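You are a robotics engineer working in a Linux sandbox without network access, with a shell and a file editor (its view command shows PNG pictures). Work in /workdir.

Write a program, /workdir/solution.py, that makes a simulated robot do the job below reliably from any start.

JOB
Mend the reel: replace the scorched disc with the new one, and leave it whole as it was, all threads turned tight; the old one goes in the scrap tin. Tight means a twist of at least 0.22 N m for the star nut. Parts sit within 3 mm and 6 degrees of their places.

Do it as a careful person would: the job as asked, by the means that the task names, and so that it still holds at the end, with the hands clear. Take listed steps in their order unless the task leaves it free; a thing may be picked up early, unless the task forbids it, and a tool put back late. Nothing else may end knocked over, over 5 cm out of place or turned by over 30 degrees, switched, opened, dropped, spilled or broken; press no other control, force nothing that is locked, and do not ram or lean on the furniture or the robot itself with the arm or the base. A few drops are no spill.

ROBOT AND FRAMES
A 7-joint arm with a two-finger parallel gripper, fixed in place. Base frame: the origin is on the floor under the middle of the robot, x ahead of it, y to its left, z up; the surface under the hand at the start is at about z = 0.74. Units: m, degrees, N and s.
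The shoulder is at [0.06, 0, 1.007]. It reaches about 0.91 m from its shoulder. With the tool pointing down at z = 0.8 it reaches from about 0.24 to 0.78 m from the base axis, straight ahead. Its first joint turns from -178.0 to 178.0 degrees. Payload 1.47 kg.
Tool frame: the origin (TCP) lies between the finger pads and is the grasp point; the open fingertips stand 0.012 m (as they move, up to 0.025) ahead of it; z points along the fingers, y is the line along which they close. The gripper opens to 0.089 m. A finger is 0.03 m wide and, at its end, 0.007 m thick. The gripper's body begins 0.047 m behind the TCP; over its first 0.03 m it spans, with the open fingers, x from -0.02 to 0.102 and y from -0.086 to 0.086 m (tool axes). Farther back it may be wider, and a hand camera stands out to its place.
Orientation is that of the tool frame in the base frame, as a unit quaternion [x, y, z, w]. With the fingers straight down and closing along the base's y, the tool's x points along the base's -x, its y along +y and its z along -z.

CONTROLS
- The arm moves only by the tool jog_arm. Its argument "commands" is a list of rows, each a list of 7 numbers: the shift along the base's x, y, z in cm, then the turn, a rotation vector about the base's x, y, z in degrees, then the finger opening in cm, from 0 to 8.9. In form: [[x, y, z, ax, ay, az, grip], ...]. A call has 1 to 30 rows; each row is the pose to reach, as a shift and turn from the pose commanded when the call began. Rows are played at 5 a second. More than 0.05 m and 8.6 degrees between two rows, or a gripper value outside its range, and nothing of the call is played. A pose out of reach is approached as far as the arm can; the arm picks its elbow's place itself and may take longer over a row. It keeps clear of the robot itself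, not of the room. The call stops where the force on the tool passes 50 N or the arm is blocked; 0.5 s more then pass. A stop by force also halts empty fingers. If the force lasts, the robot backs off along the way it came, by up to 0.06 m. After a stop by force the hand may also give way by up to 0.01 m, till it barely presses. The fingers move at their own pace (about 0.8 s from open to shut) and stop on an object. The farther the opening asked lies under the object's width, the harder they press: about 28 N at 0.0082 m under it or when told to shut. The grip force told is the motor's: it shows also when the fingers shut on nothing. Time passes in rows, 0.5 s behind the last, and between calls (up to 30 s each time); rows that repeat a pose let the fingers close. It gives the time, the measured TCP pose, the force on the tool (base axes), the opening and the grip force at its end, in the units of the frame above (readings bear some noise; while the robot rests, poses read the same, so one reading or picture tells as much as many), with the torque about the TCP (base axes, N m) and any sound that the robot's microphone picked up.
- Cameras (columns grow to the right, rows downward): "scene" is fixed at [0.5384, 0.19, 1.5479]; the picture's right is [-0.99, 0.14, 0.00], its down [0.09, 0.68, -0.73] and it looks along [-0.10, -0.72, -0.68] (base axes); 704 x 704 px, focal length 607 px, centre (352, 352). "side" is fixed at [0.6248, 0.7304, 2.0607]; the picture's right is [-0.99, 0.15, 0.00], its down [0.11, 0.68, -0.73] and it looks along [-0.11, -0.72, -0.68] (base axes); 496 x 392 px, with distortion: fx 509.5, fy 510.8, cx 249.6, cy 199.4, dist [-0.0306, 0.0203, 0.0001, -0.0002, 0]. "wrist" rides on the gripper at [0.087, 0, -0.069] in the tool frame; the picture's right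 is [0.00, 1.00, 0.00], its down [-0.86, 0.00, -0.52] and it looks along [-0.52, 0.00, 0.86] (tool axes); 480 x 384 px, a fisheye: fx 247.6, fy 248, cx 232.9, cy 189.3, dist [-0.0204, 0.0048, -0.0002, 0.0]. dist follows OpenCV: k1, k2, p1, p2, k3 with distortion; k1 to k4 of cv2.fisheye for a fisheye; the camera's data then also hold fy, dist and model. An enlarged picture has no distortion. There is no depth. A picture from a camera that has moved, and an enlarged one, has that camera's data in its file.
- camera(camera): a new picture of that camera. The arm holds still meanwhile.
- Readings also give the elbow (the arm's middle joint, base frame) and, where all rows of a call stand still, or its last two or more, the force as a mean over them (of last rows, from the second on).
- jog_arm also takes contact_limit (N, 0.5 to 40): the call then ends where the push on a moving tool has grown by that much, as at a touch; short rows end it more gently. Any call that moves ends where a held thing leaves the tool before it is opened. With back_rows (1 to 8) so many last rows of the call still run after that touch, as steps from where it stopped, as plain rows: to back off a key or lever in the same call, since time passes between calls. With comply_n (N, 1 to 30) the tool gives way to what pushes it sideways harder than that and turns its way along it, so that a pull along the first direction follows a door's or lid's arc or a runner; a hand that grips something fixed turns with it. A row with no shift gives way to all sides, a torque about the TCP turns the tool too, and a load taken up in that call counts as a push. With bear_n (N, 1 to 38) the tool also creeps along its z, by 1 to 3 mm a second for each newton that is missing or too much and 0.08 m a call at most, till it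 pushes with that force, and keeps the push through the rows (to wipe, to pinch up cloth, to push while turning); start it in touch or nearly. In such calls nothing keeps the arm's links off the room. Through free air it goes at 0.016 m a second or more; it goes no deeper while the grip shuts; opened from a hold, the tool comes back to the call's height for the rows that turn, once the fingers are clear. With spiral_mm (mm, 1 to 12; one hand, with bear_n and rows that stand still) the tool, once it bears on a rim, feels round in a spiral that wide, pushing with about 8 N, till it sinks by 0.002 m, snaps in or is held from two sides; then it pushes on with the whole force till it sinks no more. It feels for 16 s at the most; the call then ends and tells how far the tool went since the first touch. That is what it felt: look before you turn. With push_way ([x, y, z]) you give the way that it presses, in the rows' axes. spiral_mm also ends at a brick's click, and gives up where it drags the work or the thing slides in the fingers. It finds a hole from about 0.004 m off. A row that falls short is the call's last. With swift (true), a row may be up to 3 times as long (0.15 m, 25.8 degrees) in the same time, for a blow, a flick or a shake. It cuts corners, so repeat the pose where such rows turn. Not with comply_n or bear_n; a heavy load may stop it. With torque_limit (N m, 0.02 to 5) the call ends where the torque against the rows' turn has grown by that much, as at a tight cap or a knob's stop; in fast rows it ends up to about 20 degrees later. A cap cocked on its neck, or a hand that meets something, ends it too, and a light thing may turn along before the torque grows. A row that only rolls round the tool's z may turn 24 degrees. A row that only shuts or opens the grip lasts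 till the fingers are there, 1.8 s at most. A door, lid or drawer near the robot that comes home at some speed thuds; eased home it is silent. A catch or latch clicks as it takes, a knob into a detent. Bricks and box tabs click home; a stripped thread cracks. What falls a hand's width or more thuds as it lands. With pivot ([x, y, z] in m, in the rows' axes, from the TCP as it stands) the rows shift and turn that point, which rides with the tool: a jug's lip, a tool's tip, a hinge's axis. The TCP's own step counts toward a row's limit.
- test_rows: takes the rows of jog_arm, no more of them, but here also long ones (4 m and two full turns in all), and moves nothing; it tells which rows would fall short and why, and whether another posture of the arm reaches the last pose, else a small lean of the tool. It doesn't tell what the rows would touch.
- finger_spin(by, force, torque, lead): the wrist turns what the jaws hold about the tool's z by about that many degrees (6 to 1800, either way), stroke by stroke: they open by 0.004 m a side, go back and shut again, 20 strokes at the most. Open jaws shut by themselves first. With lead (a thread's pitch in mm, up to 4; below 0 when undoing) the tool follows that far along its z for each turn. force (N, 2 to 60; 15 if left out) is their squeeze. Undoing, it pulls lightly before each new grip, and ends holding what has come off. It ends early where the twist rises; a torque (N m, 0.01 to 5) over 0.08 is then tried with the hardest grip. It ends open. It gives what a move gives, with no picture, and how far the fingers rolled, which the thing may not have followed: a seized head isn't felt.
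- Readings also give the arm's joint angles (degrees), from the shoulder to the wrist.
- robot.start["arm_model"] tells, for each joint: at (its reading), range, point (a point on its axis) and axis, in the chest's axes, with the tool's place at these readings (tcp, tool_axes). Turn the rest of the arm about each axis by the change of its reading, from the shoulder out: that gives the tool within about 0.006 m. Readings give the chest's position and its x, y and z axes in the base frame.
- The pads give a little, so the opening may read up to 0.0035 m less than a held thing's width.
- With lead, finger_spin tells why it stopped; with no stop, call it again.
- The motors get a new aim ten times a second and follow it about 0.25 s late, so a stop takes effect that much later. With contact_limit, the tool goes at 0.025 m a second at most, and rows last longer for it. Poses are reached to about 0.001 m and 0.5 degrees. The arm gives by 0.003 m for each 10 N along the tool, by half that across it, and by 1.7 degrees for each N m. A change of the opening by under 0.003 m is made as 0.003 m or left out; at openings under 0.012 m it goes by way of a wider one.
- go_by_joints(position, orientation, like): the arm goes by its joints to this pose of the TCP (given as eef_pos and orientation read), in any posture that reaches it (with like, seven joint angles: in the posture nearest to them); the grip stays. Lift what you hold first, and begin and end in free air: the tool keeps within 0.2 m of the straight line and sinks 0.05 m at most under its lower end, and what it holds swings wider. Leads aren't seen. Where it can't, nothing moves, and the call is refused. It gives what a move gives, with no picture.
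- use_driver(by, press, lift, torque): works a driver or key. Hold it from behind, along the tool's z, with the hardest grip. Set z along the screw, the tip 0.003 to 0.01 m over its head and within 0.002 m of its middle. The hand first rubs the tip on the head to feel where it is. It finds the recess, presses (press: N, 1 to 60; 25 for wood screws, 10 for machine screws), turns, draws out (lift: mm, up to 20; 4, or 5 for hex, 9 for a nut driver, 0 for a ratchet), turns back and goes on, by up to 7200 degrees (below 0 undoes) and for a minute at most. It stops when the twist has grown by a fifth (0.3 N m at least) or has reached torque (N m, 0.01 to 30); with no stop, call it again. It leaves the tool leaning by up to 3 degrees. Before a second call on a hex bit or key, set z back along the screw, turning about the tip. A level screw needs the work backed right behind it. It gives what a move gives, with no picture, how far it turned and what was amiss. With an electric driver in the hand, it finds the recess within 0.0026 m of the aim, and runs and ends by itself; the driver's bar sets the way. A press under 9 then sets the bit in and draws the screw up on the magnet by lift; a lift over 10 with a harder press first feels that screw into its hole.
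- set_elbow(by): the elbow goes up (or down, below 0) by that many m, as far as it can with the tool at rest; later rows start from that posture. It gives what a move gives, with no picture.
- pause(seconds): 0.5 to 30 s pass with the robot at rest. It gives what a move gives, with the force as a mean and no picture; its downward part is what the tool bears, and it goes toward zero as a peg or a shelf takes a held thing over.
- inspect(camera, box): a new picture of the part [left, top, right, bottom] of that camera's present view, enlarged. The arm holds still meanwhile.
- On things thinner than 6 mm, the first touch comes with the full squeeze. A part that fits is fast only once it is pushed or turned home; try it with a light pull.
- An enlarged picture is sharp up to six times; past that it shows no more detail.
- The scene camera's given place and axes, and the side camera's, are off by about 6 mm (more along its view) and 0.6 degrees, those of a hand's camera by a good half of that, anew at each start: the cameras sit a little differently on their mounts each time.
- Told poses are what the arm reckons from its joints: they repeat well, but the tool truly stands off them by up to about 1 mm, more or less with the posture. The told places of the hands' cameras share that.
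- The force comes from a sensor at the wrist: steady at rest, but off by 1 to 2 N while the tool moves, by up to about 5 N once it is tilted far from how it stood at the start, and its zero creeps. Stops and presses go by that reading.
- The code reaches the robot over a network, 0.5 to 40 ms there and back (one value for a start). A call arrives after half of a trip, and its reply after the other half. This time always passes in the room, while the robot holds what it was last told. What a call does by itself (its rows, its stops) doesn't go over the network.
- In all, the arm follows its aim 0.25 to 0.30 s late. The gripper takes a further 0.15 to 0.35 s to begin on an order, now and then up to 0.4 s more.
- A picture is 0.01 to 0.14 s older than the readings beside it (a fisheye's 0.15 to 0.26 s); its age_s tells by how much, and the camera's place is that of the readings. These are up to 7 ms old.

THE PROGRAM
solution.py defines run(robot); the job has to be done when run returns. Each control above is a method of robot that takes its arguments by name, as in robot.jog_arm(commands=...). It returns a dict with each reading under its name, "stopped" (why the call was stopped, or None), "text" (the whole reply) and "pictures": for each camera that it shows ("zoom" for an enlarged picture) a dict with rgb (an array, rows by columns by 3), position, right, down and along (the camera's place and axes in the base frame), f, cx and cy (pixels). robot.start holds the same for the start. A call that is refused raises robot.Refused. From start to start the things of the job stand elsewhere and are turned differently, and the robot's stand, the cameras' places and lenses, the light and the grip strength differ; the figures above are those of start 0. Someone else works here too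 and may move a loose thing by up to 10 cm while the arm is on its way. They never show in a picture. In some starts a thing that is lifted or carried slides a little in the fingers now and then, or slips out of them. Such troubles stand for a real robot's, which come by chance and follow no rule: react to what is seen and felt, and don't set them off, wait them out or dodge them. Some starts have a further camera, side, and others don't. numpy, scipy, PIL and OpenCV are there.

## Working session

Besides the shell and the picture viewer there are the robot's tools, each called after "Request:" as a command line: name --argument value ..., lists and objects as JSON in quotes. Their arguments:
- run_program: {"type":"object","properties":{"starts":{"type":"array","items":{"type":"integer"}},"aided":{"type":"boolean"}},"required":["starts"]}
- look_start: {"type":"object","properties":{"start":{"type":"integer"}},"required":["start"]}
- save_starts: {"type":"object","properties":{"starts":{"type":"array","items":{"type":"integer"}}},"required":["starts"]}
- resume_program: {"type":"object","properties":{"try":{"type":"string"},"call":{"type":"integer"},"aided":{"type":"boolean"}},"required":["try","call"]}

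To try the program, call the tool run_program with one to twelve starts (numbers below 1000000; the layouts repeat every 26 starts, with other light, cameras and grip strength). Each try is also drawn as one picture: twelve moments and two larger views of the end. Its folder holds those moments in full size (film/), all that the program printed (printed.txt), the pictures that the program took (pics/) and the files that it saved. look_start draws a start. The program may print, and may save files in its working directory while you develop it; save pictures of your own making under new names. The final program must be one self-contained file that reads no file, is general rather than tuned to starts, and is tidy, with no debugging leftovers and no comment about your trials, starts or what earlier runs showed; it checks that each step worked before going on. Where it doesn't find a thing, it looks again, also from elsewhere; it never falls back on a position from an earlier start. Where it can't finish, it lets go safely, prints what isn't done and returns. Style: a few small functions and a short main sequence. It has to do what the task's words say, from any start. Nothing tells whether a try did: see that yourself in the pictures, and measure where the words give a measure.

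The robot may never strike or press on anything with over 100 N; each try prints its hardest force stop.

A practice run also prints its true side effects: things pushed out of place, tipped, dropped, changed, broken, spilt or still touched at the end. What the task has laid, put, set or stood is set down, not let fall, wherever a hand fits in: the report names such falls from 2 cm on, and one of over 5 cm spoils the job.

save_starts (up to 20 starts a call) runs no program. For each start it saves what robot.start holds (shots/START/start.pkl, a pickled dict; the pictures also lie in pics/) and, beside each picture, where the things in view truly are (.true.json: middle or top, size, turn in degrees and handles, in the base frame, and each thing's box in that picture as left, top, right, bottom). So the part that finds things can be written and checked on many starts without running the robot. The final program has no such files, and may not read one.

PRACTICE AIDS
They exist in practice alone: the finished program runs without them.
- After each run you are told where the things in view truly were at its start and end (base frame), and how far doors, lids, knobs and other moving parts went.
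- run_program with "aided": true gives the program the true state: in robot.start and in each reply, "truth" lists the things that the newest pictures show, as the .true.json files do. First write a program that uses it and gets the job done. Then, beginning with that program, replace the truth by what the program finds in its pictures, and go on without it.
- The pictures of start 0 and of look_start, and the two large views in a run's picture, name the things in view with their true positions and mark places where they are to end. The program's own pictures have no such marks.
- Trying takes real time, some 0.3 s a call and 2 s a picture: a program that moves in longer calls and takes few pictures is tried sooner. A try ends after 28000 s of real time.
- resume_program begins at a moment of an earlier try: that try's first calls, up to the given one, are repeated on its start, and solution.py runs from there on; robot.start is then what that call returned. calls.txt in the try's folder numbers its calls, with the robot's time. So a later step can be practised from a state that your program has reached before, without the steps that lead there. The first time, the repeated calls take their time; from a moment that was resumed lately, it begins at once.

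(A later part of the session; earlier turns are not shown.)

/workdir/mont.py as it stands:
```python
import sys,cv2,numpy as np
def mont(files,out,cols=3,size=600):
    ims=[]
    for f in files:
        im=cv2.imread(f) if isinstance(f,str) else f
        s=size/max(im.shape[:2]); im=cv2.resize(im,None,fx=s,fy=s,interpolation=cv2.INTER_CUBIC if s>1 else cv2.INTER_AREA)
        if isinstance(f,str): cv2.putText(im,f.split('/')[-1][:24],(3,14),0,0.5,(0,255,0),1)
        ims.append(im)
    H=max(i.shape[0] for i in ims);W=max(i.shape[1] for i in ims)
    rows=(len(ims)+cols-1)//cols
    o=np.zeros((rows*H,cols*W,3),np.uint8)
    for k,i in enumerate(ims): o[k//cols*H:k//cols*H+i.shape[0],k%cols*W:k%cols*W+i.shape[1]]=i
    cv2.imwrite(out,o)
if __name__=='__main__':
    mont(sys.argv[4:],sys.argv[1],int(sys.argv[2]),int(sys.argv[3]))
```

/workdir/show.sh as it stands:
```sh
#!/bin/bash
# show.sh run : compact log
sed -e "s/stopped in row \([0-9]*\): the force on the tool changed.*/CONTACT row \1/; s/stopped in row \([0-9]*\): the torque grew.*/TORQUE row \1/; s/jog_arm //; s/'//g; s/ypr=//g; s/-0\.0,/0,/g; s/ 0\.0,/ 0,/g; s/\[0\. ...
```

```bash
cd /workdir; cat src/a_head.py src/b_vision.py src/c_arm.py
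```

```text
"""Mend the reel: swap its scorched drag disc for the new one and screw it together again."""
from collections import namedtuple

import cv2
import numpy as np
from scipy.optimize import least_squares
from scipy.spatial.transform import Rotation as Rot

TABLE = 0.74                        # height of the bench
SHOULDER = np.array([0.06, 0.0, 1.007])
UP = np.array([0.0, 0.0, 1.0])
CRUISE = TABLE + 0.18               # tool height at which a held spool clears the spindle
PITCH = 0.00125                     # of the spindle's thread
STROKE = 240                        # degrees that the wrist turns the nut in one grip
TIGHT = 0.28                        # N m
TRIES = 8
ANGLES = np.radians(np.arange(0, 360, 4))

# outline: radii of the top face at ANGLES; period: turn after which it looks the same (0: round);
# height: top face over the bench when it lies there; seat: the same on the spindle;
# width: between the fingers; bite: how far the fingertips go under the top face.
Part = namedtuple("Part", "name colour outline period bore height seat width bite", defaults=[0] * 6)


def circle(radius):
    return np.full(len(ANGLES), radius)


STAR = 0.0190 + 0.0034 * np.cos(6 * ANGLES)
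OBLONG = ((np.cos(ANGLES) / 0.065) ** 10 + (np.sin(ANGLES) / 0.05) ** 10) ** -0.1
NUT = Part("star nut", "brass", STAR, 60, 0.0042, 0.016, 0.117, 0.039, 0.0135)
SPRING = Part("spring pack", "blue", circle(0.0127), 0, 0.0064, 0.0135, 0.1015, 0.024, 0.0105)
COLLAR = Part("thrust collar", "steel", circle(0.0168), 0, 0.0064, 0.010, 0.088, 0.033, 0.008)
SPOOL = Part("spool", "brass", circle(0.0159), 0, 0.0057, 0.044, 0.078, 0.032, 0.0095)
OLD_DISC = Part("scorched disc", "dark", circle(0.0219), 0, 0.0064, 0.010, 0.051, 0.044, 0.0055)
NEW_DISC = Part("new disc", "orange", circle(0.0219), 0, 0.0064, 0.010, 0.051, 0.044, 0.0055)
FLANGE = Part("spool", "maroon", circle(0.055), 0, 0, 0.032, 0.066)
TIN = Part("scrap tin", "red", OBLONG, 180, 0, 0.022)

# Tests on warmth (log of red over blue), redness (log of red over green) and brightness.
COLOURS = {
    "brass": lambda warm, red, value: (warm > 0.1) & (red < 0.75) & (value > 45),
    "blue": lambda warm, red, value: warm < -0.3,
    "steel": lambda warm, red, value: (abs(warm) < 0.55) & (value > 60),
    "dark": lambda warm, red, value: (value < 150) & (red < 0.6) & (warm > -0.3),
    "orange": lambda warm, red, value: (warm > 0.4) & (red < 0.65) & (value > 100),
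    "maroon": lambda warm, red, value: (red > 0.25) & (red < 1.05) & (value < 135),
    "red": lambda warm, red, value: red > 0.9,
}

# Where a part's top face is, how it is turned, and how well its edges were seen (0 to 1).
Pose = namedtuple("Pose", "at rot score", defaults=[1.0])


class Trouble(Exception):
    """A step that could not be done."""


class Slip(Trouble):
    """A step that may work when the part is looked for and taken again."""


def spin(degrees):
    return Rot.from_euler("z", degrees, degrees=True)


def heading(rot):
    x = rot.apply([1.0, 0.0, 0.0])
    return np.degrees(np.arctan2(x[1], x[0]))


def wrap(angle, period=360):
    return (angle + period / 2) % period - period / 2


def point(xy, z):
    return np.array([xy[0], xy[1], z])


# ---------------------------------------------------------------- seeing

def project(pic, points):
    """Pixel places of points in the base frame."""
    d = np.asarray(points, float) - pic["position"]
    depth = np.maximum(d @ pic["along"], 1e-3)
    x, y = d @ pic["right"] / depth, d @ pic["down"] / depth
    r, k = np.hypot(x, y) + 1e-9, pic.get("dist")
    if pic.get("model") == "fisheye":
        t = np.arctan(r)
        scale = t * np.polyval([*k[::-1], 1], t * t) / r
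    else:
        scale = 1 if k is None else np.polyval([k[4], k[1], k[0], 1], np.minimum(r * r, 1))
    return np.stack([pic["cx"] + pic["f"] * x * scale, pic["cy"] + pic.get("fy", pic["f"]) * y * scale], -1)


def sample(pic, points, blur):
    """Colours at a grid of points, smoothed over `blur` metres, and which of them are in view."""
    uv = np.clip(project(pic, points) - 0.5, -9, 9999).astype(np.float32)
    distance = np.linalg.norm(points.mean((0, 1)) - pic["position"])
    image = cv2.GaussianBlur(pic["rgb"].astype(np.float32), (0, 0), max(0.3, blur * pic["f"] / distance))
    seen = ((uv > 0) & (uv < np.array(image.shape[1::-1]) - 1)).all(-1)
    return cv2.remap(image, uv[..., 0], uv[..., 1], cv2.INTER_LINEAR, borderMode=cv2.BORDER_REPLICATE), seen


def edges_of(part):
    """Points and outward normals, as complex numbers, of the rim and bore of a part's top face."""
    rings = [part.outline * np.exp(1j * ANGLES)] + [part.bore * np.exp(-1j * ANGLES)] * (part.bore > 0)
    normals = np.concatenate([-1j * (np.roll(ring, -1) - np.roll(ring, 1)) for ring in rings])
    return np.concatenate(rings), normals / abs(normals)


def has_colour(part, image):
    red, green, blue = np.moveaxis(image + 5, -1, 0)
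    return COLOURS[part.colour](np.log(red / blue), np.log(red / green), image.max(-1))


def match(pic, part, near, half):
    """Best match of a level part at the height of `near`, within `half` metres of it."""
    size = part.outline.max()
    step = size / (20 if half < 0.1 else 12)
    m = int(size / step) + 2
    grid = np.arange(-int(half / step) - m, int(half / step) + m + 1) * step
    places = near + np.stack([*np.meshgrid(grid, grid), np.zeros((len(grid),) * 2)], -1)
    image, seen = sample(pic, places, step / 2)
    dy, dx = np.gradient(cv2.GaussianBlur(np.log(image + 30), (0, 0), 0.8), axis=(0, 1))
    field = ((dx + 1j * dy) ** 2).sum(-1) * seen
    field /= abs(field) + 0.04 ** 2
    radii = np.hypot(*np.mgrid[-m:m + 1, -m:m + 1]) * step
    face = (radii > 1.2 * part.bore) & (radii < 0.95 * part.outline.min())
    tint = cv2.filter2D((has_colour(part, image) & seen).astype(np.float32), -1, face / face.sum())
    points, normals = edges_of(part)
    weights = np.where(np.arange(len(points)) < len(ANGLES), 2.0, 1.0)
    best = Pose(near, spin(0), -1.0)
    for yaw in range(0, part.period or 1, 5):
        turn = np.exp(1j * np.radians(yaw))
        cells, kernel = points * turn / step + m * (1 + 1j), np.zeros(radii.shape, complex)
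        np.add.at(kernel, (np.rint(cells.imag).astype(int), np.rint(cells.real).astype(int)),
                  (normals * turn) ** 2 * weights / weights.sum())
        score = cv2.filter2D(field.real, -1, kernel.real) + cv2.filter2D(field.imag, -1, kernel.imag)
        score = (score * np.clip(tint / 0.6, 0, 1))[m:-m, m:-m]
        row, column = np.unravel_index(score.argmax(), score.shape)
        if score[row, column] > best.score:
            best = Pose(places[row + m, column + m], spin(yaw), score[row, column])
    return best


def flat(z):
    return np.stack([z.real, z.imag, np.zeros(z.shape)], -1)


def trace(pic, part, pose, reach):
    """Pixels of the strongest edges within `reach` of the posed outline, their directions and weights."""
    points, normals = edges_of(part)
    offsets = np.linspace(-reach, reach, 41)
    places = pose.at + flat(points[:, None] + normals[:, None] * offsets) @ pose.rot.as_matrix().T
    image, seen = sample(pic, places, 0.00015)
    strength = np.linalg.norm(np.gradient(np.sqrt(image), axis=1), axis=2) * seen
    peak = strength.argmax(1)
    found = places[np.arange(len(points)), peak]
    pixels = project(pic, found)
    along = project(pic, found + pose.rot.apply(flat(normals * 1e-3j))) - pixels
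    across = along[:, ::-1] * [1, -1] / np.linalg.norm(along, axis=1)[:, None]
    view = pose.at - pic["position"]
    shows_chamfer = pose.rot.apply(flat(normals)) @ view < -0.25 * np.linalg.norm(view)
    weights = ((peak > 0) & (peak < 40) & seen.all(1)) * np.where(shows_chamfer, 0.3, 1.0)
    return pixels, across * np.linalg.norm(view) / pic["f"], weights


def misfit(pic, part, pose, traced):
    """Gaps between the traced edges and the posed outline, scaled so that stray ones count little."""
    pixels, across, weights = traced
    gaps = ((project(pic, pose.at + pose.rot.apply(flat(edges_of(part)[0]))) - pixels) * across).sum(1) / 1e-4
    return weights * np.sign(gaps) * np.sqrt(np.log1p(gaps ** 2)) / 4


def nudge(pose, x):
    return Pose(pose.at + x[:3], Rot.from_rotvec(x[3:6]) * pose.rot)


def refine(pic, part, guess, height_doubt=0.0003, tilt_doubt=0.001):
    """Fit a pose to a part's edges; height and tilt may leave the guess by about their doubts."""
    doubt = np.array([0.01, 0.01, height_doubt, tilt_doubt, tilt_doubt, 0.2 if part.period else 0.001])
    x = np.zeros(6)
    for reach in (0.002, 0.0012, 0.0008):
        traced = trace(pic, part, nudge(guess, x), reach)
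        x = least_squares(lambda v: np.r_[misfit(pic, part, nudge(guess, v), traced), v / doubt], x, x_scale=doubt).x
    pose = nudge(guess, x)
    weights = traced[2]
    return pose._replace(score=np.mean(abs(misfit(pic, part, pose, traced)) < 0.35 * weights))


def knob_line(pic, spool):
    """Heading of the line through the spool's two white knobs."""
    towards = np.angle(complex(*(pic["position"] - spool)[:2]))
    angles = towards + np.radians(np.arange(-105, 106))
    places = spool + flat(np.exp(1j * angles)[:, None] * np.linspace(0.036, 0.044, 5))
    image, seen = sample(pic, places, 0.0005)
    white = (image.min(-1) * seen).mean(1)
    knob = (white > (np.median(white) + white.max()) / 2).astype(float)
    middle = np.convolve(knob, np.ones(21), "same").argmax()
    near = abs(np.arange(len(angles)) - middle) < 20
    return np.degrees(np.average(angles, weights=knob * near + 1e-9))


def remount(pic, mount):
    """A hand-camera picture with its camera shifted and turned by `mount`, in the tool's axes."""
    tool = pic["tool"]
    turn = Rot.from_rotvec(tool.apply(mount[3:]))
    axes = {name: turn.apply(pic[name]) for name in ("right", "down", "along")}
    return {**pic, **axes, "position": pic["position"] + tool.apply(mount[:3])}


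def fit_mount(views, nut):
    """The hand camera's mounting error and the nut's pose that explain all views of the nut."""
    doubt = np.array([0.02, 0.02, 0.0001, 0.001, 0.001, 0.2] + [0.004] * 3 + [0.006] * 3)
    x = np.zeros(12)
    poses = [refine(pic, NUT, match(pic, NUT, nut.at, 0.025)._replace(rot=nut.rot), 0.004, 0.01) for pic in views]
    traces = [trace(pic, NUT, pose, 0.0008) for pic, pose in zip(views, poses)]

    def errors(v):
        gaps = [misfit(remount(pic, v[6:]), NUT, nudge(nut, v), traced) for pic, traced in zip(views, traces)]
        return np.concatenate(gaps + [v / doubt])

    def offsets(v):
        gaps = [project(remount(pic, v[6:]), nut.at + v[:3]) - project(pic, pose.at) for pic, pose in zip(views, poses)]
        return np.concatenate(gaps + [v / doubt])

    x = least_squares(offsets, x, x_scale=doubt).x
    for _ in range(3):
        x = least_squares(errors, x, x_scale=doubt).x
        traces = [trace(remount(pic, x[6:]), NUT, nudge(nut, x), 0.0008) for pic in views]
    agreement = min(np.mean(abs(gaps) < 0.35 * traced[2])
                    for gaps, traced in zip(np.split(errors(x)[:-12], len(views)), traces))
    return x[6:], nudge(nut, x)._replace(score=agreement)


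# ---------------------------------------------------------------- moving

def down(yaw, lean=0):
    """The tool pointing down, with its camera side at heading `yaw`, leaning about its y axis."""
    return spin(yaw) * Rot.from_euler("xy", [180, 0], degrees=True) * Rot.from_euler("y", lean, degrees=True)


def bearing(at):
    return np.degrees(np.arctan2(at[1] - SHOULDER[1], at[0] - SHOULDER[0]))


def wrist_angle(at, rot):
    return wrap(bearing(at) - heading(rot))


def reaches(at, rot):
    """Whether the arm's wrist, which is set back and inward from the tool, gets there."""
    axis, out = rot.apply(UP), at - SHOULDER
    side = out - (out @ axis) * axis
    return np.linalg.norm(out - 0.247 * axis - 0.076 * side / np.linalg.norm(side)) < 0.645


def within_reach(at, rot):
    """The nearest place at that height, towards the robot, that the tool gets to."""
    inward = spin(bearing(at)).apply([-0.002, 0, 0])
    return next((at + n * inward for n in range(200) if reaches(at + n * inward, rot)), at)


def grasp_depth(part):
    """How far a held part's top face lies ahead of the TCP; the fingertips advance as they close."""
    return np.sqrt(0.055 ** 2 - (part.width / 2 - 0.009) ** 2) - 0.03 - part.bite


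class Arm:
    """The robot, with the commanded pose kept track of and the hand camera calibrated."""

    def __init__(self, robot):
        self.robot, self.reading = robot, robot.start
        self.at, self.rot = self.measured()
        self.grip = 0.089
        self.mount = np.zeros(6)
        self.held = None

    def measured(self):
        return np.array(self.reading["eef_pos"]), Rot.from_quat(self.reading["orientation"])

    @property
    def force(self):
        return np.array(self.reading.get("mean force", self.reading["ft_force"]))

    def call(self, name, **arguments):
        reply = getattr(self.robot, name)(**arguments)
        if "eef_pos" in reply:
            self.reading = reply
        return reply

    def unfold(self, at, rot):
        """Go through free air to a pose, in the plain elbow-up posture."""
        self.call("go_by_joints", position=at.tolist(), orientation=rot.as_quat().tolist(),
                  like=[float(bearing(at)), 10, 0, 95, 0, 75, float(wrist_angle(at, rot))])
        self.at, self.rot = at, rot

    def move(self, at=None, rot=None, grip=None, pace=0.04, roll=8, pivot=(0, 0, 0), hold=0, **limits):
        """Go straight to a pose, turning about the tool point `pivot`. Returns why it stopped, if it did."""
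        at, rot = self.at if at is None else at, self.rot if rot is None else rot
        self.grip = self.grip if grip is None else min(grip, 0.089)
        at0, rot0 = self.at, self.rot
        yaw = wrap(bearing(at) - bearing(at0)) - wrist_angle(at, rot) + wrist_angle(at0, rot0)
        lean0, lean = [(r * down(heading(r)).inv()).as_rotvec() for r in (rot0, rot)]
        start, way = at0 + rot0.apply(pivot), at + rot.apply(pivot) - at0 - rot0.apply(pivot)

        def on_the_way(share):
            turned = Rot.from_rotvec(lean0 + share * (lean - lean0)) * down(heading(rot0) + share * yaw)
            return start + share * way - turned.apply(pivot), turned

        count = np.ceil(max(1, np.linalg.norm(way) / pace, abs(yaw) / roll + np.linalg.norm(lean - lean0) / 0.14))
        shares = np.r_[np.arange(1, count + 1) / count, np.ones(hold)]
        for batch in np.array_split(shares, np.ceil(len(shares) / 30)):
            rows = [[*(100 * (p - self.at)), *(r * self.rot.inv()).as_rotvec(degrees=True), 100 * self.grip]
                    for p, r in map(on_the_way, batch)]
            reply = self.call("jog_arm", commands=np.array(rows).tolist(), **limits)
            self.at, self.rot = on_the_way(batch[-1])
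            stopped = reply["stopped"] or ("out of reach" in reply["text"] and "out of reach")
            if stopped:
                self.at, self.rot = self.measured()
                if "row's line" in stopped and np.linalg.norm(way) > 0.002:
                    self.at, self.rot = on_the_way(np.clip((self.at - at0) @ way / (way @ way), 0, 1))
                return stopped
        if "bear_n" in limits:
            self.at, self.rot = self.measured()
        return None

    def shift(self, height, **options):
        return self.move(self.at + height * UP, **options)

    def travel(self, at, rot, grip=None):
        """Go to a pose by way of the cruising height, unless it is close by."""
        legs = [(at, rot)]
        if np.linalg.norm((at - self.at)[:2]) > 0.02 or (rot * self.rot.inv()).magnitude() > 0.3:
            legs = [(within_reach(point(self.at, max(CRUISE, self.at[2])), self.rot), self.rot),
                    (within_reach(point(at, max(CRUISE, at[2])), rot), rot)] + legs
        for place, turn in legs:
            if np.linalg.norm(place - self.at) > 0.0005 or (turn * self.rot.inv()).magnitude() > 0.005 or grip:
                stopped, grip = self.move(place, turn, grip), None
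                if stopped:
                    raise Slip(f"the way was cut short ({stopped})")

    def picture(self, camera="wrist", centre=None, half=0.0):
        """A new picture, enlarged to `half` metres round `centre` if that is given."""
        self.call("pause", seconds=0.5)
        if centre is None:
            pic = self.call("camera", camera=camera)["pictures"][camera]
        else:
            pic = self.call("inspect", camera=camera, box=self.box(centre, half))["pictures"]["zoom"]
        return remount({**pic, "tool": self.measured()[1]}, self.mount) if camera == "wrist" else pic

    def box(self, centre, half):
        """The part of the hand camera's view that shows `half` metres round a point."""
        start = self.robot.start
        at, rot = self.measured()
        as_at_start = start["eef_pos"] + (Rot.from_quat(start["orientation"]) * rot.inv()).apply(
            centre + flat(half * np.exp(1j * ANGLES)) - at)
        pixels = project(start["pictures"]["wrist"], as_at_start)
        size = start["pictures"]["wrist"]["rgb"].shape[1::-1]
        low = np.clip(pixels.min(0) - 8, 0, np.array(size) - 40)
        return [int(v) for v in (*low, *np.clip(pixels.max(0) + 8, low + 40, size))]
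```

```bash
cd /workdir; cat src/d_job.py src/z_dev.py; cat dev/lib.py
```

```text
# ---------------------------------------------------------------- the bench

class Bench:
    """Where the reel stands, and where each loose part was last seen."""

    def __init__(self, nut, knobs):
        self.axis = point(nut.at, TABLE)
        self.back = bearing(nut.at) + wrap(knobs + 90 - bearing(nut.at), 180)
        self.home = down(self.back + 90)
        self.seen = {part.name: self.seat(part) for part in (SPRING, COLLAR, SPOOL, OLD_DISC)}
        self.seen[NUT.name] = nut

    def seat(self, part):
        return Pose(self.axis + part.seat * UP, spin(self.back + 90))

    def on_spindle(self, pose):
        return np.linalg.norm((pose.at - self.axis)[:2]) < 0.005

    def obstacles(self, but=None):
        """Points on the upper edges of everything but that part."""
        ring = flat(np.exp(1j * ANGLES))
        board = ring / np.maximum(abs(ring[:, :1]) / 0.092, abs(ring[:, 1:2]) / 0.08) + [0.015, 0, 0.02]
        points = [self.axis + spin(self.back).apply(board), self.axis + 0.06 * ring + 0.04 * UP,
                  self.axis + 0.005 * ring + NUT.seat * UP]
        for part in (NUT, SPRING, COLLAR, FLANGE, OLD_DISC, NEW_DISC, TIN):
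            pose = self.seen.get(part.name)
            if pose and part.name != but:
                points.append(pose.at + pose.rot.apply(ring * part.outline[:, None]))
        return np.concatenate(points)

    def free_spot(self, part):
        """The nearest clear place for a part on the robot's side of the reel."""
        room = 0.05 + (FLANGE if part is SPOOL else part).outline.max()
        offsets = np.mgrid[-0.25:0.001:0.01, -0.25:0.251:0.01, 0:1].reshape(3, -1).T
        spots = self.axis + spin(self.back).apply(offsets)
        gaps = np.linalg.norm(spots[:, None, :2] - self.obstacles(part.name)[:, :2], axis=2).min(1)
        distance = np.linalg.norm(offsets, axis=1)
        far = np.linalg.norm((spots - SHOULDER)[:, :2], axis=1)
        cost = distance + 10 * np.maximum(room - gaps, 0) + (distance < 0.1) + (far < 0.36) + (far > 0.66)
        return Pose(spots[cost.argmin()] + part.height * UP, spin(self.back + 90))

    def grip_turn(self, part, pose):
        """The tool's orientation for taking a part there, with fingers and body clear of the rest."""
        if self.on_spindle(pose) and part not in (NUT, SPOOL):
            return self.home
        period = 180 if part is SPOOL else part.period or 10
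        first = heading(pose.rot) if period > 10 else self.back + 90
        at = pose.at + grasp_depth(part) * UP
        others = self.obstacles(part.name) - at

        def cost(rot):
            x, y, z = rot.inv().apply(others).T
            fingers = np.hypot(np.maximum(abs(x) - 0.015, 0), np.maximum(abs(y) - part.width / 2 - 0.02, 0))
            body = np.hypot(np.maximum(abs(x - 0.045) - 0.065, 0), np.maximum(abs(y) - 0.086, 0))
            pinch = (np.maximum(0.01 - fingers, 0) * (z < 0.03)).max()
            bump = (np.maximum(0.02 - body, 0) * (z < -0.035)).max()
            corners = at + rot.apply([[a, b, -0.047] for a in (-0.03, 0.11) for b in (-0.086, 0.086)])
            behind = max(0, spin(-self.back).apply(corners - self.axis)[:, 0].max() - 0.11)
            awkward = (abs(wrist_angle(at, rot)) > 160) + (not reaches(at + 0.06 * UP, rot))
            return 20 * (pinch + bump) + behind + awkward + 0.02 * (1 + rot.apply(UP)[2]) ** 0.5 * 20 \
                + 0.005 * (rot * self.home.inv()).magnitude()

        leans = [0] if reaches(at + 0.06 * UP, self.home) else range(-24, 25, 2)
        return min((down(yaw, lean) for yaw in first + np.arange(0, 360, period) for lean in leans), key=cost)


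def survey(arm):
    """Find the reel, and calibrate the hand camera on its nut from two opposite sides."""
    for camera in [*arm.robot.start["pictures"]] * 2:
        guess = match(arm.picture(camera), FLANGE, point(SHOULDER + [0.4, 0, 0], TABLE + FLANGE.seat), 0.65)
        if guess.score < 0.4:
            continue
        rot, nut = down(bearing(guess.at) + 90), point(guess.at, TABLE + NUT.seat)
        arm.unfold(point(SHOULDER + spin(bearing(nut)).apply([0.48, 0, 0]), 1.05), rot)
        arm.move(within_reach(nut + 0.11 * UP, rot), grip=0.089)
        pic = arm.picture(centre=nut, half=0.1)
        nut = match(pic, NUT, nut, 0.08)
        if nut.score < 0.6:
            continue
        views, yaw = [], bearing(nut.at) + wrap(knob_line(pic, point(nut.at, TABLE + SPOOL.seat)) - bearing(nut.at) - 90, 180) + 90
        for height, side in ((0.06, 180), (0.012, 180), (0.012, 0), (0.06, 0)):
            arm.move(nut.at + height * UP, down(yaw + side), roll=20 if len(views) == 2 else 8)
            views.append(arm.picture(centre=nut.at, half=0.05))
        arm.mount, nut = fit_mount(views, refine(pic, NUT, nut))
        if nut.score > 0.6:
            spool = point(nut.at, TABLE + SPOOL.seat)
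            return Bench(nut, knob_line(remount(views[-1], arm.mount), spool))
        arm.mount = np.zeros(6)
        arm.shift(0.05)
    raise Trouble("the reel was not found")


def glance(bench, pics, parts):
    """Note from the fixed camera where these things now lie on the bench."""
    for part in parts:
        pose = max((match(pic, part, bench.axis + part.height * UP, 0.5) for pic in pics), key=lambda pose: pose.score)
        if pose.score > 0.7:
            bench.seen[part.name] = pose


def guesses(arm, bench, part):
    """Places to look for a part: where it was last, then what the cameras show from several sides."""
    if part.name in bench.seen:
        yield bench.seen[part.name]
    last = bench.seen.get(part.name, bench.seat(part)).at
    shape = FLANGE if part is SPOOL else part
    for side, place in ((90, last), (-90, last), (90, bench.axis), (-90, bench.axis)):
        rot = down(bearing(place) + side)
        arm.travel(within_reach(point(place, TABLE + 0.26), rot), rot, None if arm.held else 0.089)
        found = []
        for camera in arm.robot.start["pictures"]:
            pic = arm.picture(camera)
            found.append(max((match(pic, shape, point(place, TABLE + shape.height + lift), 0.4)
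                              for lift in (0, 0.02, 0.04, 0.066)), key=lambda pose: pose.score))
        for pose in sorted(found, key=lambda pose: -pose.score):
            if pose.score > 0.5:
                yield pose._replace(at=pose.at + (part.height - shape.height) * UP)


def look(arm, bench, part, guess):
    """A part's exact pose near the guess, from where the hand is; None if it is not there."""
    size = part.outline.max()
    pic = arm.picture(centre=guess.at, half=0.06 + size * (part is TIN))
    pose = match(pic, part, guess.at, 0.05)
    if pose.score < 0.5:
        return None
    if part is not TIN:
        pose = refine(pic, part, pose)
    if part is SPOOL:
        pose = pose._replace(rot=spin(knob_line(pic, pose.at)))
    bench.seen[part.name] = pose
    return pose


def find(arm, bench, part):
    """Hover over a part, wherever it now is, and return its pose."""
    for pose in guesses(arm, bench, part):
        for _ in range(4):
            rot = bench.grip_turn(part, pose)
            arm.travel(within_reach(point(pose.at, max(pose.at[2] + 0.06, TABLE + 0.085)), rot), rot,
                       part.width + 0.02)
            before, pose = pose, look(arm, bench, part, pose)
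            if pose is None:
                break
            turn = (bench.grip_turn(part, pose) * rot.inv()).magnitude()
            if np.linalg.norm(pose.at - before.at) < 0.006 and turn < 0.3:
                return pose
    raise Trouble(f"the {part.name} was not found")


# ---------------------------------------------------------------- handling

def close_on(arm, part):
    arm.move(grip=part.width - 0.01, hold=1)
    if abs(arm.reading["opening"] - part.width) > 0.004:
        arm.move(grip=part.width + 0.016)
        raise Slip(f"the fingers missed the {part.name}")
    arm.held = part


def let_go(arm, part):
    arm.move(grip=part.width + 0.016)
    arm.held = None


def take(arm, bench, part):
    pose = find(arm, bench, part)
    if bench.on_spindle(pose) and part is not NUT:
        pose = pose._replace(at=point(bench.axis, pose.at[2]))
    rot = bench.grip_turn(part, pose)
    at = pose.at - rot.apply(grasp_depth(part) * UP)
    arm.move(within_reach(at + 0.03 * UP, rot), rot, part.width + 0.016)
    if arm.move(at, pace=0.005, contact_limit=4):
        raise Slip(f"something is in the way of the {part.name}")
    close_on(arm, part)
    if arm.shift(0.02, pace=0.01):
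        raise Slip(f"the {part.name} did not come up")


def in_hand(arm, part):
    """The held part's pose in the tool frame."""
    if abs(arm.reading["opening"] - part.width) > 0.006:
        raise Slip(f"the {part.name} left the fingers")
    at, rot = arm.measured()
    top = at + rot.apply(grasp_depth(part) * UP)
    pic = arm.picture(centre=top, half=0.048 if part is SPOOL else part.outline.max() + 0.012)
    guess = match(pic, part, top, 0.015)
    pose = refine(pic, part, guess, 0.0005, 0.1)
    if np.linalg.norm(pose.at - top) > 0.0012:
        pose = refine(pic, part, guess, 0.005, 0.2)
    if part is SPOOL:
        pose = pose._replace(rot=spin(heading(rot) + wrap(knob_line(pic, pose.at) - heading(rot), 180) - heading(pose.rot)) * pose.rot)
    at, rot = arm.measured()
    return Pose(rot.inv().apply(pose.at - at), rot.inv() * pose.rot, pose.score)


def bring(arm, part, top, rot):
    """Hold the part level over a place, its top face at `top`. Returns its pose in the tool frame."""
    arm.travel(within_reach(top - rot.apply(grasp_depth(part) * UP), rot), rot)
    held = in_hand(arm, part)
    level = Rot.align_vectors([UP], [(rot * held.rot).apply(UP)])[0]
    if level.magnitude() > 0.03:
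        rot = level * rot
    arm.move(top - rot.apply(held.at), rot)
    return held


def gap_over(arm, held, height):
    """How far the held part's top face is over that height."""
    at, rot = arm.measured()
    return (at + rot.apply(held.at))[2] - height


def lower(arm, held, height):
    """Lower the held part till it rests, and tell how far its top face then is over `height`."""
    arm.shift(-gap_over(arm, held, height) - 0.003, pace=0.005, contact_limit=3)
    return gap_over(arm, held, height)


def lay(arm, bench, part, spot, rot):
    held = bring(arm, part, spot.at + 0.03 * UP, rot)
    lower(arm, held, spot.at[2])
    bench.seen[part.name] = Pose(spot.at, spin(heading(arm.rot * held.rot)))
    let_go(arm, part)
    arm.move(within_reach(arm.at + 0.05 * UP, arm.rot))


def park(arm, bench, part):
    lay(arm, bench, part, bench.free_spot(part), bench.home)


def scrap(arm, bench, part):
    for tin in guesses(arm, bench, TIN):
        rot = bench.grip_turn(part, tin._replace(at=tin.at + 0.02 * UP))
        arm.travel(within_reach(point(tin.at, TABLE + 0.16), rot), rot)
        tin = look(arm, bench, TIN, tin)
        if tin:
            break
    else:
        raise Trouble("the scrap tin was not found")
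    spot = Pose(point(tin.at, TABLE + 0.004 + part.height), tin.rot)
    lay(arm, bench, part, spot, bench.grip_turn(part, spot))


def fit(arm, bench, part):
    seat = bench.seat(part)
    held = bring(arm, part, bench.axis + (NUT.seat + part.height + 0.008) * UP, bench.home)
    bench.seen[part.name] = seat
    gap = lower(arm, held, seat.at[2])
    for _ in range(3):
        if gap > 0.002:
            arm.move(hold=1, bear_n=5, spiral_mm=3)
            gap = lower(arm, held, seat.at[2])
    if gap > 0.002:
        raise Slip(f"the {part.name} stuck {1000 * gap:.0f} mm over its seat")
    let_go(arm, part)
    arm.move(point(arm.at, CRUISE))


def turn_nut(arm, held, to, extra=0.0, **options):
    """Turn the nut about the spindle to a wrist angle, following the thread and `extra` metres more."""
    turn = wrist_angle(arm.at, arm.rot) - to
    rot = spin(turn) * arm.rot
    at = arm.at + arm.rot.apply(held.at) - rot.apply(held.at) + (turn / 360 * PITCH + extra) * UP
    return arm.move(at, rot, pivot=held.at, **options)


def regrip(arm, bench, to):
    """Open, roll back by whole flats to about that wrist angle, and close on the nut again."""
    let_go(arm, NUT)
    turn = 60 * np.round((wrist_angle(arm.at, arm.rot) - to) / 60)
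    arm.move(point(bench.axis, arm.at[2]), down(heading(arm.rot) + turn), roll=20)
    close_on(arm, NUT)


def nut_is_caught(arm):
    """Whether the thread holds the nut against a light pull; a free nut comes up by 12 mm."""
    at = arm.at
    caught = bool(arm.shift(0.012, pace=0.002, contact_limit=4))
    if caught:
        arm.move(at)
    return caught


def unscrew(arm, bench):
    pose = bench.seen[NUT.name]
    centred = Pose(grasp_depth(NUT) * UP, None)
    yaw = bearing(pose.at) - STROKE / 2
    arm.move(pose.at + 0.04 * UP, down(yaw + wrap(heading(pose.rot) - yaw, 60)), NUT.width + 0.016)
    if arm.move(pose.at + grasp_depth(NUT) * UP, pace=0.005, contact_limit=4):
        raise Slip("something is in the way of the star nut")
    close_on(arm, NUT)
    for _ in range(16):
        turn_nut(arm, centred, -STROKE / 2, roll=20)
        if not nut_is_caught(arm):
            return
        regrip(arm, bench, STROKE / 2)
    raise Trouble("the star nut does not come off")


def twist(arm):
    return np.mean([arm.call("pause", seconds=0.5)["torque"][2] for _ in range(4)])


def screw_on(arm, bench, part):
    held = bring(arm, NUT, bench.axis + (NUT.seat + NUT.height + 0.008) * UP, down(bearing(bench.axis) + STROKE / 2))
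    zero = twist(arm)
    arm.shift(-0.025, pace=0.002, contact_limit=3)
    turn_nut(arm, held, STROKE / 2, roll=12)
    if not nut_is_caught(arm):
        raise Slip("the star nut did not catch the thread")
    centred = Pose(grasp_depth(NUT) * UP, None)
    for _ in range(60):
        if wrist_angle(arm.at, arm.rot) > STROKE / 2 - 2:
            regrip(arm, bench, -STROKE / 2)
        elif not turn_nut(arm, centred, STROKE / 2, roll=15, torque_limit=0.15):
            continue
        else:
            for _ in range(14):
                turn_nut(arm, centred, wrist_angle(arm.at, arm.rot) + 4)
                if arm.reading["torque"][2] - zero > 1.3 * TIGHT and twist(arm) - zero > TIGHT \
                        or arm.reading["opening"] > NUT.width + 0.0015:
                    let_go(arm, NUT)
                    return
    raise Trouble("the star nut did not get tight")


def shift_part(arm, bench, part, put):
    """Take a part and put it somewhere; after a slip, look for it and begin again."""
    for _ in range(TRIES):
        try:
            if arm.held is not part:
                take(arm, bench, part)
            return put(arm, bench, part)
        except Slip as slip:
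            print(f"{slip}; trying again")
            if arm.held and abs(arm.reading["opening"] - part.width) < 0.006:
                arm.move(point(arm.at, CRUISE))
                park(arm, bench, part)
            else:
                arm.held = None
                bench.seen[part.name] = bench.seen[part.name]
    raise Trouble(f"the {part.name} could not be moved")


def run(robot):
    arm = Arm(robot)
    bench = survey(arm)
    glance(bench, robot.start["pictures"].values(), (TIN, NEW_DISC))
    unscrew(arm, bench)
    for part in (NUT, SPRING, COLLAR, SPOOL):
        shift_part(arm, bench, part, park)
    shift_part(arm, bench, OLD_DISC, scrap)
    for part in (NEW_DISC, SPOOL, COLLAR, SPRING):
        shift_part(arm, bench, part, fit)
    shift_part(arm, bench, NUT, screw_on)
    arm.move(within_reach(arm.at + 0.1 * UP, arm.rot), grip=0.089)


# ======== development harness ========
import pickle, time, traceback, sys as _sys
np.set_printoptions(precision=4, suppress=True, linewidth=200)
_LOG = []; _STATE = {'n': 0, 'truth': {}, 'reply': None}
def _fmt(v):
    if isinstance(v, Pose): return 'Pose(%s ypr=%s s=%.2f)' % (np.round(v.at * 1000, 1), None if v.rot is None else np.round(v.rot.as_euler('ZYX', degrees=True), 1), v.score)
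    if isinstance(v, Part): return v.name
    if isinstance(v, Rot): return 'R%s' % np.round(v.as_euler('ZYX', degrees=True), 1)
    if isinstance(v, (Arm, Bench, dict)): return '.'
    if isinstance(v, (tuple, list)): return '(' + ','.join(_fmt(x) for x in v) + ')'
    if isinstance(v, float): return '%.4f' % v
    return getattr(v, '__name__', None) or str(v)
def _traced(name):
    f = globals()[name]
    def g(*a, **k):
        if name in ('shift_part', 'unscrew', 'survey'): print('=====', name, _fmt(a))
        r = f(*a, **k)
        print('   >', name, _fmt([x for x in a if not isinstance(x, (Arm, Bench, dict))]), '->', _fmt(r))
        return r
    g.__name__ = name
    globals()[name] = g
class _Proxy:
    def __init__(s, robot): s.robot = robot; s.start = robot.start; s.Refused = robot.Refused; _STATE['reply'] = robot.start
    def __getattr__(s, name):
        def f(**k):
            r = getattr(s.robot, name)(**k); _STATE['n'] += 1
            info = {a: b for a, b in k.items() if a not in ('commands', 'orientation', 'position', 'like')}
            if 'commands' in k: info['rows'] = len(k['commands']); info['last'] = np.round(k['commands'][-1], 2).tolist()
            if 'eef_pos' in r: _STATE['reply'] = r
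            if r.get('pictures'):
                for c, pic in r['pictures'].items():
                    _LOG.append(dict(n=_STATE['n'], cam=k.get('camera'), pic=pic, p=_STATE['reply']['eef_pos'], q=_STATE['reply']['orientation'], opening=_STATE['reply']['opening'], truth=r.get('truth'), who=_sys._getframe(3).f_code.co_name))
            if 'eef_pos' in r and name not in ('camera', 'inspect'):
                print(_STATE['n'], 't%.0f' % r['t'], name, info, 'p', np.round(np.array(r['eef_pos']) * 1000, 1), 'yaw %.1f' % heading(Rot.from_quat(r['orientation'])), 'j7', r['joint angles'][6], 'F', r.get('mean force', r['ft_force']), 'Tz', r['torque'][2], 'o', r['opening'], r['stopped'] or '', ' '.join(l for l in r['text'].split('\n') if not l.startswith(('t:','eef_pos','orientation','ft_force','mean force','torque','opening','grasp_force','joint','elbow','chest','stopped'))))
            else: print(_STATE['n'], name, info)
            for t in r.get('truth') or []:
                c = t.get('centre', t.get('top')); key = (tuple(c), t.get('yaw'), t.get('tilt'))
                if r.get('pictures') and _STATE['truth'].get(t['name']) != key:
                    _STATE['truth'][t['name']] = key; print('      T', t['name'], c, 'yaw', t.get('yaw'), 'tilt', t.get('tilt'), t.get('foot_top_z'))
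            return r
        return f
for _n in ('survey', 'match', 'refine', 'fit_mount', 'knob_line', 'look', 'find', 'in_hand', 'lower', 'twist', 'nut_is_caught', 'shift_part', 'unscrew'):
    if _n in globals(): _traced(_n)
_run = run
def run(robot):
    try:
        _run(_Proxy(robot))
    except Exception:
        traceback.print_exc(file=_sys.stdout)
    finally:
        for e in _LOG: e['pic'] = {k: (cv2.imencode('.png', v)[1] if k == 'rgb' else v) for k, v in e['pic'].items()}
        pickle.dump(_LOG, open('log.pkl', 'wb'))
import sys,time,glob,pickle,json,re; sys.path.insert(0,'/workdir')
exec(''.join(open(f'/workdir/src/{f}.py').read() for f in('a_head','b_vision','c_arm','d_job')))
from mont import mont
np.set_printoptions(precision=2,suppress=True,linewidth=200)
P={'star nut':NUT,'spring pack':SPRING,'thrust collar':COLLAR,'reel spool':SPOOL,'scorched disc':OLD_DISC,'new disc':NEW_DISC}
def load(run):
    L=pickle.load(open(glob.glob(f'/workdir/runs/{run}*/log.pkl')[0],'rb'))
    for e in L:
        e['pic']['rgb']=cv2.imdecode(e['pic']['rgb'],1)
        if e['q'] is not None: e['pic']['tool']=Rot.from_quat(e['q'])
        else:
            y=e['pic']['right']; a=e['pic']['along']; d=e['pic']['down']
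            M=Rot.align_vectors([y,d,a],[[0,1,0],[-.857,0,-.515],[-.515,0,.857]])[0]; e['pic']['tool']=M; e['p']=e['pic']['position']-M.apply([.087,0,-.069])
    return {e['n']:e for e in L}
```

```bash
cd /workdir; for s in 0 3 4 5 6 7 8 9; do echo "--- $s"; grep -n "trying again\|Traceback\|Trouble\|spiral" runs/015_start$s/printed.txt | cut -c1-260; done; ls runs/015_start7 runs/015_start7/film
```

```text
--- 0
298:180 t290 jog_arm {'bear_n': 5, 'spiral_mm': 3, 'rows': 2, 'last': [0.0, 0.0, 0.0, 0.0, 0.0, 0.0, 3.4]} p [ 539.9 -394.5  808.4] yaw 45.0 j7 -76.5 F [0.44, 0.83, 3.43] Tz -0.01 o 0.0432  the tool went since the first touch: [0.0009, 0.0004, -0.001]
334:199 t320 jog_arm {'bear_n': 5, 'spiral_mm': 3, 'rows': 2, 'last': [0.0, 0.0, 0.0, 0.0, 0.0, 0.0, 2.2]} p [ 539.4 -395.1  833.2] yaw 46.1 j7 -80.1 F [-0.34, -1.15, -0.18] Tz 0.0 o 0.032 stopped in row 2: it sank and bears again, or is held from two sides; t
--- 3
307:185 t277 jog_arm {'bear_n': 5, 'spiral_mm': 3, 'rows': 2, 'last': [0.0, 0.0, 0.0, 0.0, 0.0, 0.0, 3.4]} p [660.6 300.6 808.1] yaw 90.3 j7 -57.1 F [-0.17, -0.73, 1.0] Tz 0.01 o 0.0437 stopped in row 2: it sank and bears again, or is held from two sides; the 
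371:222 t332 jog_arm {'bear_n': 5, 'spiral_mm': 3, 'rows': 2, 'last': [0.0, 0.0, 0.0, 0.0, 0.0, 0.0, 2.3]} p [659.7 299.2 843.7] yaw 90.4 j7 -57.4 F [-0.61, -0.66, 3.0] Tz 0.0 o 0.0324 stopped in row 2: it sank and bears again, or is held from two sides; the c
--- 4
337:200 t292 jog_arm {'bear_n': 5, 'spiral_mm': 3, 'rows': 2, 'last': [0.0, 0.0, 0.0, 0.0, 0.0, 0.0, 2.2]} p [660.  250.1 833.1] yaw 91.6 j7 -67.5 F [0.03, -1.63, 2.25] Tz -0.01 o 0.0319 stopped in row 2: it sank and bears again, or is held from two sides; the
401:238 t356 jog_arm {'bear_n': 5, 'spiral_mm': 3, 'rows': 2, 'last': [0.0, 0.0, 0.0, 0.0, 0.0, 0.0, 1.4]} p [660.2 250.3 855.3] yaw 91.1 j7 -66.2 F [0.62, -0.38, 4.53] Tz 0.0 o 0.024 stopped in row 2: it sank and bears again, or is held from two sides; the co
--- 5
342:204 t311 jog_arm {'bear_n': 5, 'spiral_mm': 3, 'rows': 2, 'last': [0.0, 0.0, 0.0, 0.0, 0.0, 0.0, 2.2]} p [660.6 199.8 833.1] yaw 91.1 j7 -65.6 F [-0.06, -1.73, -0.54] Tz 0.01 o 0.032 stopped in row 2: it sank and bears again, or is held from two sides; the
--- 6
306:183 t269 jog_arm {'bear_n': 5, 'spiral_mm': 3, 'rows': 2, 'last': [0.0, 0.0, 0.0, 0.0, 0.0, 0.0, 3.4]} p [ 714.2 -218.9  809.6] yaw 46.3 j7 -64.4 F [-0.71, 0.22, 2.44] Tz 0.01 o 0.0432 stopped in row 2: it sank and bears again, or is held from two sides; t
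341:202 t306 jog_arm {'bear_n': 5, 'spiral_mm': 3, 'rows': 2, 'last': [0.0, 0.0, 0.0, 0.0, 0.0, 0.0, 2.2]} p [ 715.4 -218.4  832.7] yaw 46.0 j7 -63.5 F [0.83, 0.35, 1.65] Tz 0.01 o 0.0319 stopped in row 2: it sank and bears again, or is held from two sides; th
--- 7
408:the fingers missed the spool; trying again
421:the fingers missed the spool; trying again
434:the fingers missed the spool; trying again
447:the fingers missed the spool; trying again
460:the fingers missed the spool; trying again
473:the fingers missed the spool; trying again
486:the fingers missed the spool; trying again
499:the fingers missed the spool; trying again
500:Traceback (most recent call last):
510:    raise Trouble(f"the {part.name} could not be moved")
511:<run_path>.Trouble: the spool could not be moved
--- 8
308:185 t279 jog_arm {'bear_n': 5, 'spiral_mm': 3, 'rows': 2, 'last': [0.0, 0.0, 0.0, 0.0, 0.0, 0.0, 3.4]} p [659.6 198.8 808.4] yaw 91.5 j7 -68.6 F [-0.99, -0.89, 1.81] Tz 0.01 o 0.0432 stopped in row 2: it sank and bears again, or is held from two sides; the
--- 9
303:183 t277 jog_arm {'bear_n': 5, 'spiral_mm': 3, 'rows': 2, 'last': [0.0, 0.0, 0.0, 0.0, 0.0, 0.0, 3.4]} p [ 607.5 -324.6  808.6] yaw 45.0 j7 -73.1 F [-1.51, -0.93, 2.93] Tz 0.01 o 0.0432 stopped in row 2: it sank and bears again, or is held from two sides; 
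runs/015_start7:
calls.txt
film
film.png
log.pkl
pics
printed.txt
solution.py

runs/015_start7/film:
00_0s.png
01_19s.png
02_48s.png
03_66s.png
04_88s.png
05_114s.png
06_147s.png
07_184s.png
08_229s.png
09_271s.png
10_327s.png
11_398s.png
```

```bash
cd /workdir; ./show.sh runs/015_start7 220 | grep -n "=====" ; ./show.sh runs/015_start7 220 | awk '/===== shift_part.*spool,park/,/===== shift_part.*scorched/' | head -70
```

```text
1:===== survey (.)
49:===== unscrew (.,.)
120:===== shift_part (.,.,star nut,park)
137:===== shift_part (.,.,spring pack,park)
168:===== shift_part (.,.,thrust collar,park)
198:===== shift_part (.,.,spool,park)
230:===== shift_part (.,.,scorched disc,scrap)
271:===== shift_part (.,.,new disc,fit)
307:===== shift_part (.,.,spool,fit)
===== shift_part (.,.,spool,park)
123 t196 {rows: 3, last: [0, 0, 10.26, 0, 0, 0, 5.2]} p [521.  197.  919.9] yaw 90.9 j7 -66.0 F [-0.1, -0.2, -0.8] Tz -0.01 o 0.0514  
124 t197 {rows: 5, last: [13.82, 10.22, 0, 0, 0, 0, 5.2]} p [659.7 300.1 920.1] yaw 90.9 j7 -60.2 F [0.4, -0.1, 0.1] Tz 0.0 o 0.0514  
125 t198 {rows: 2, last: [0, 0, -4.2, 0, 0, 0, 5.2]} p [659.5 299.1 877.4] yaw 90.9 j7 -59.9 F [0.1, 0, -0.4] Tz 0.0 o 0.0514  
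126 t199 pause p [659.6 299.3 877.8] yaw 90.9 j7 -59.9 F [0.1, -0.07, -0.2] Tz 0.0 o 0.0514  
127 inspect {camera: wrist, box: [132, 98, 334, 274]}
      T thrust collar [0.522, 0.198, 0.745] yaw -89.0 tilt 0 [0.74, 0.75]
   > match (spool,[0.6596 0.2997 0.818 ],0.0500) -> Pose([659.6 300.5 818. ] [0. 0. 0.] s=0.61)
   > refine (spool,Pose([659.6 300.5 818. ] [0. 0. 0.] s=0.61)) -> Pose([659.9 300.  818. ] [-0.  0. -0.] s=0.52)
   > knob_line ([0.6599 0.3    0.818 ]) -> 90.7267
   > look (spool,Pose([659.6 299.7 818. ] [90.7  0.   0. ] s=1.00)) -> Pose([659.9 300.  818. ] [90.7  0.   0. ] s=0.52)
   > find (spool) -> Pose([659.9 300.  818. ] [90.7  0.   0. ] s=0.52)
128 t201 {rows: 1, last: [0, 0, -1.5, 0, 0, -0.02, 4.8]} p [659.7 299.7 862.9] yaw 90.9 j7 -59.7 F [0.1, -0.2, -0.1] Tz 0.0 o 0.0476  
129 t203 {contact_limit: 4, rows: 7, last: [0, 0, -3.0, 0, 0, 0, 4.8]} p [659.8 300.1 832.6] yaw 90.9 j7 -59.4 F [0, -0.1, 0.0] Tz 0.0 o 0.0476  
130 t204 {rows: 2, last: [0, 0, 0, 0, 0, 0, 2.2]} p [659.6 300.  833. ] yaw 90.9 j7 -59.4 F [0.38, -0.04, 0.0] Tz 0.0 o 0.0318  
131 t206 {rows: 3, last: [0, 0, 2.0, 0, 0, 0, 2.2]} p [659.6 299.7 853.4] yaw 90.9 j7 -59.6 F [0.2, -0.1, -2.0] Tz -0.01 o 0.0318  
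132 t207 {rows: 2, last: [0, 0, 6.7, 0, 0, 0, 2.2]} p [659.  300.3 919. ] yaw 90.9 j7 -60.1 F [-0.1, -0.1, -2.7] Tz 0.01 o 0.0318  
133 t209 {rows: 6, last: [-17.17, 12.78, 0, 0, 0, 0.02, 2.2]} p [488.7 428.1 919. ] yaw 90.9 j7 -40.3 F [0.1, 0.1, -2.1] Tz 0.0 o 0.0318  
134 t210 {rows: 3, last: [0, 0, -9.09, 0, 0, 0, 2.2]} p [488.8 427.9 828.3] yaw 90.9 j7 -38.8 F [0, 0, -2.1] Tz -0.01 o 0.0318  
135 t212 pause p [488.8 427.8 828.6] yaw 90.9 j7 -38.8 F [0.1, 0.05, -2.05] Tz 0.0 o 0.0318  
136 inspect {camera: wrist, box: [128, 154, 338, 314]}
      T reel spool [0.489, 0.428, 0.797] yaw -90.0 tilt 0 [0.769, 0.825]
   > match (spool,[0.4888 0.4279 0.8132],0.0150) -> Pose([488.  427.9 813.2] [0. 0. 0.] s=0.95)
   > refine (spool,Pose([488.  427.9 813.2] [0. 0. 0.] s=0.95),0.0005,0.1000) -> Pose([488.2 427.3 812.9] [ 0.  -0.1 -0.2] s=0.75)
   > knob_line ([0.4882 0.4273 0.8129]) -> 90.8673
   > in_hand (spool) -> Pose([-0.5 -0.7 15.7] [  0.    0.1 179.8] s=0.75)
137 t213 {rows: 1, last: [0.07, 0.05, 0.07, 0, 0, 0, 2.2]} p [488.6 427.7 829.2] yaw 90.9 j7 -38.8 F [0, 0.1, -2.1] Tz -0.01 o 0.0318  
138 t216 {contact_limit: 3, rows: 7, last: [0, 0, -3.25, 0, 0, 0, 2.2]} p [488.6 428.  799.3] yaw 90.9 j7 -38.2 F [-0.1, 0, -2.0] Tz -0.01 o 0.0318 CONTACT row 7
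   > lower (Pose([-0.5 -0.7 15.7] [  0.    0.1 179.8] s=0.75),0.7840) -> -0.0004
139 t217 {rows: 1, last: [0, 0, 0, 0, 0, 0, 4.8]} p [488.6 428.  799.4] yaw 90.9 j7 -38.2 F [-0.12, 0, -0.78] Tz 0.0 o 0.0476  
140 t218 {rows: 2, last: [0, 0, 5.0, 0, 0, 0, 4.8]} p [488.4 427.3 848.8] yaw 90.9 j7 -39.1 F [0.1, -0.2, -0.2] Tz 0.0 o 0.0476  
   > shift_part (spool,park) -> None
===== shift_part (.,.,scorched disc,scrap)
```

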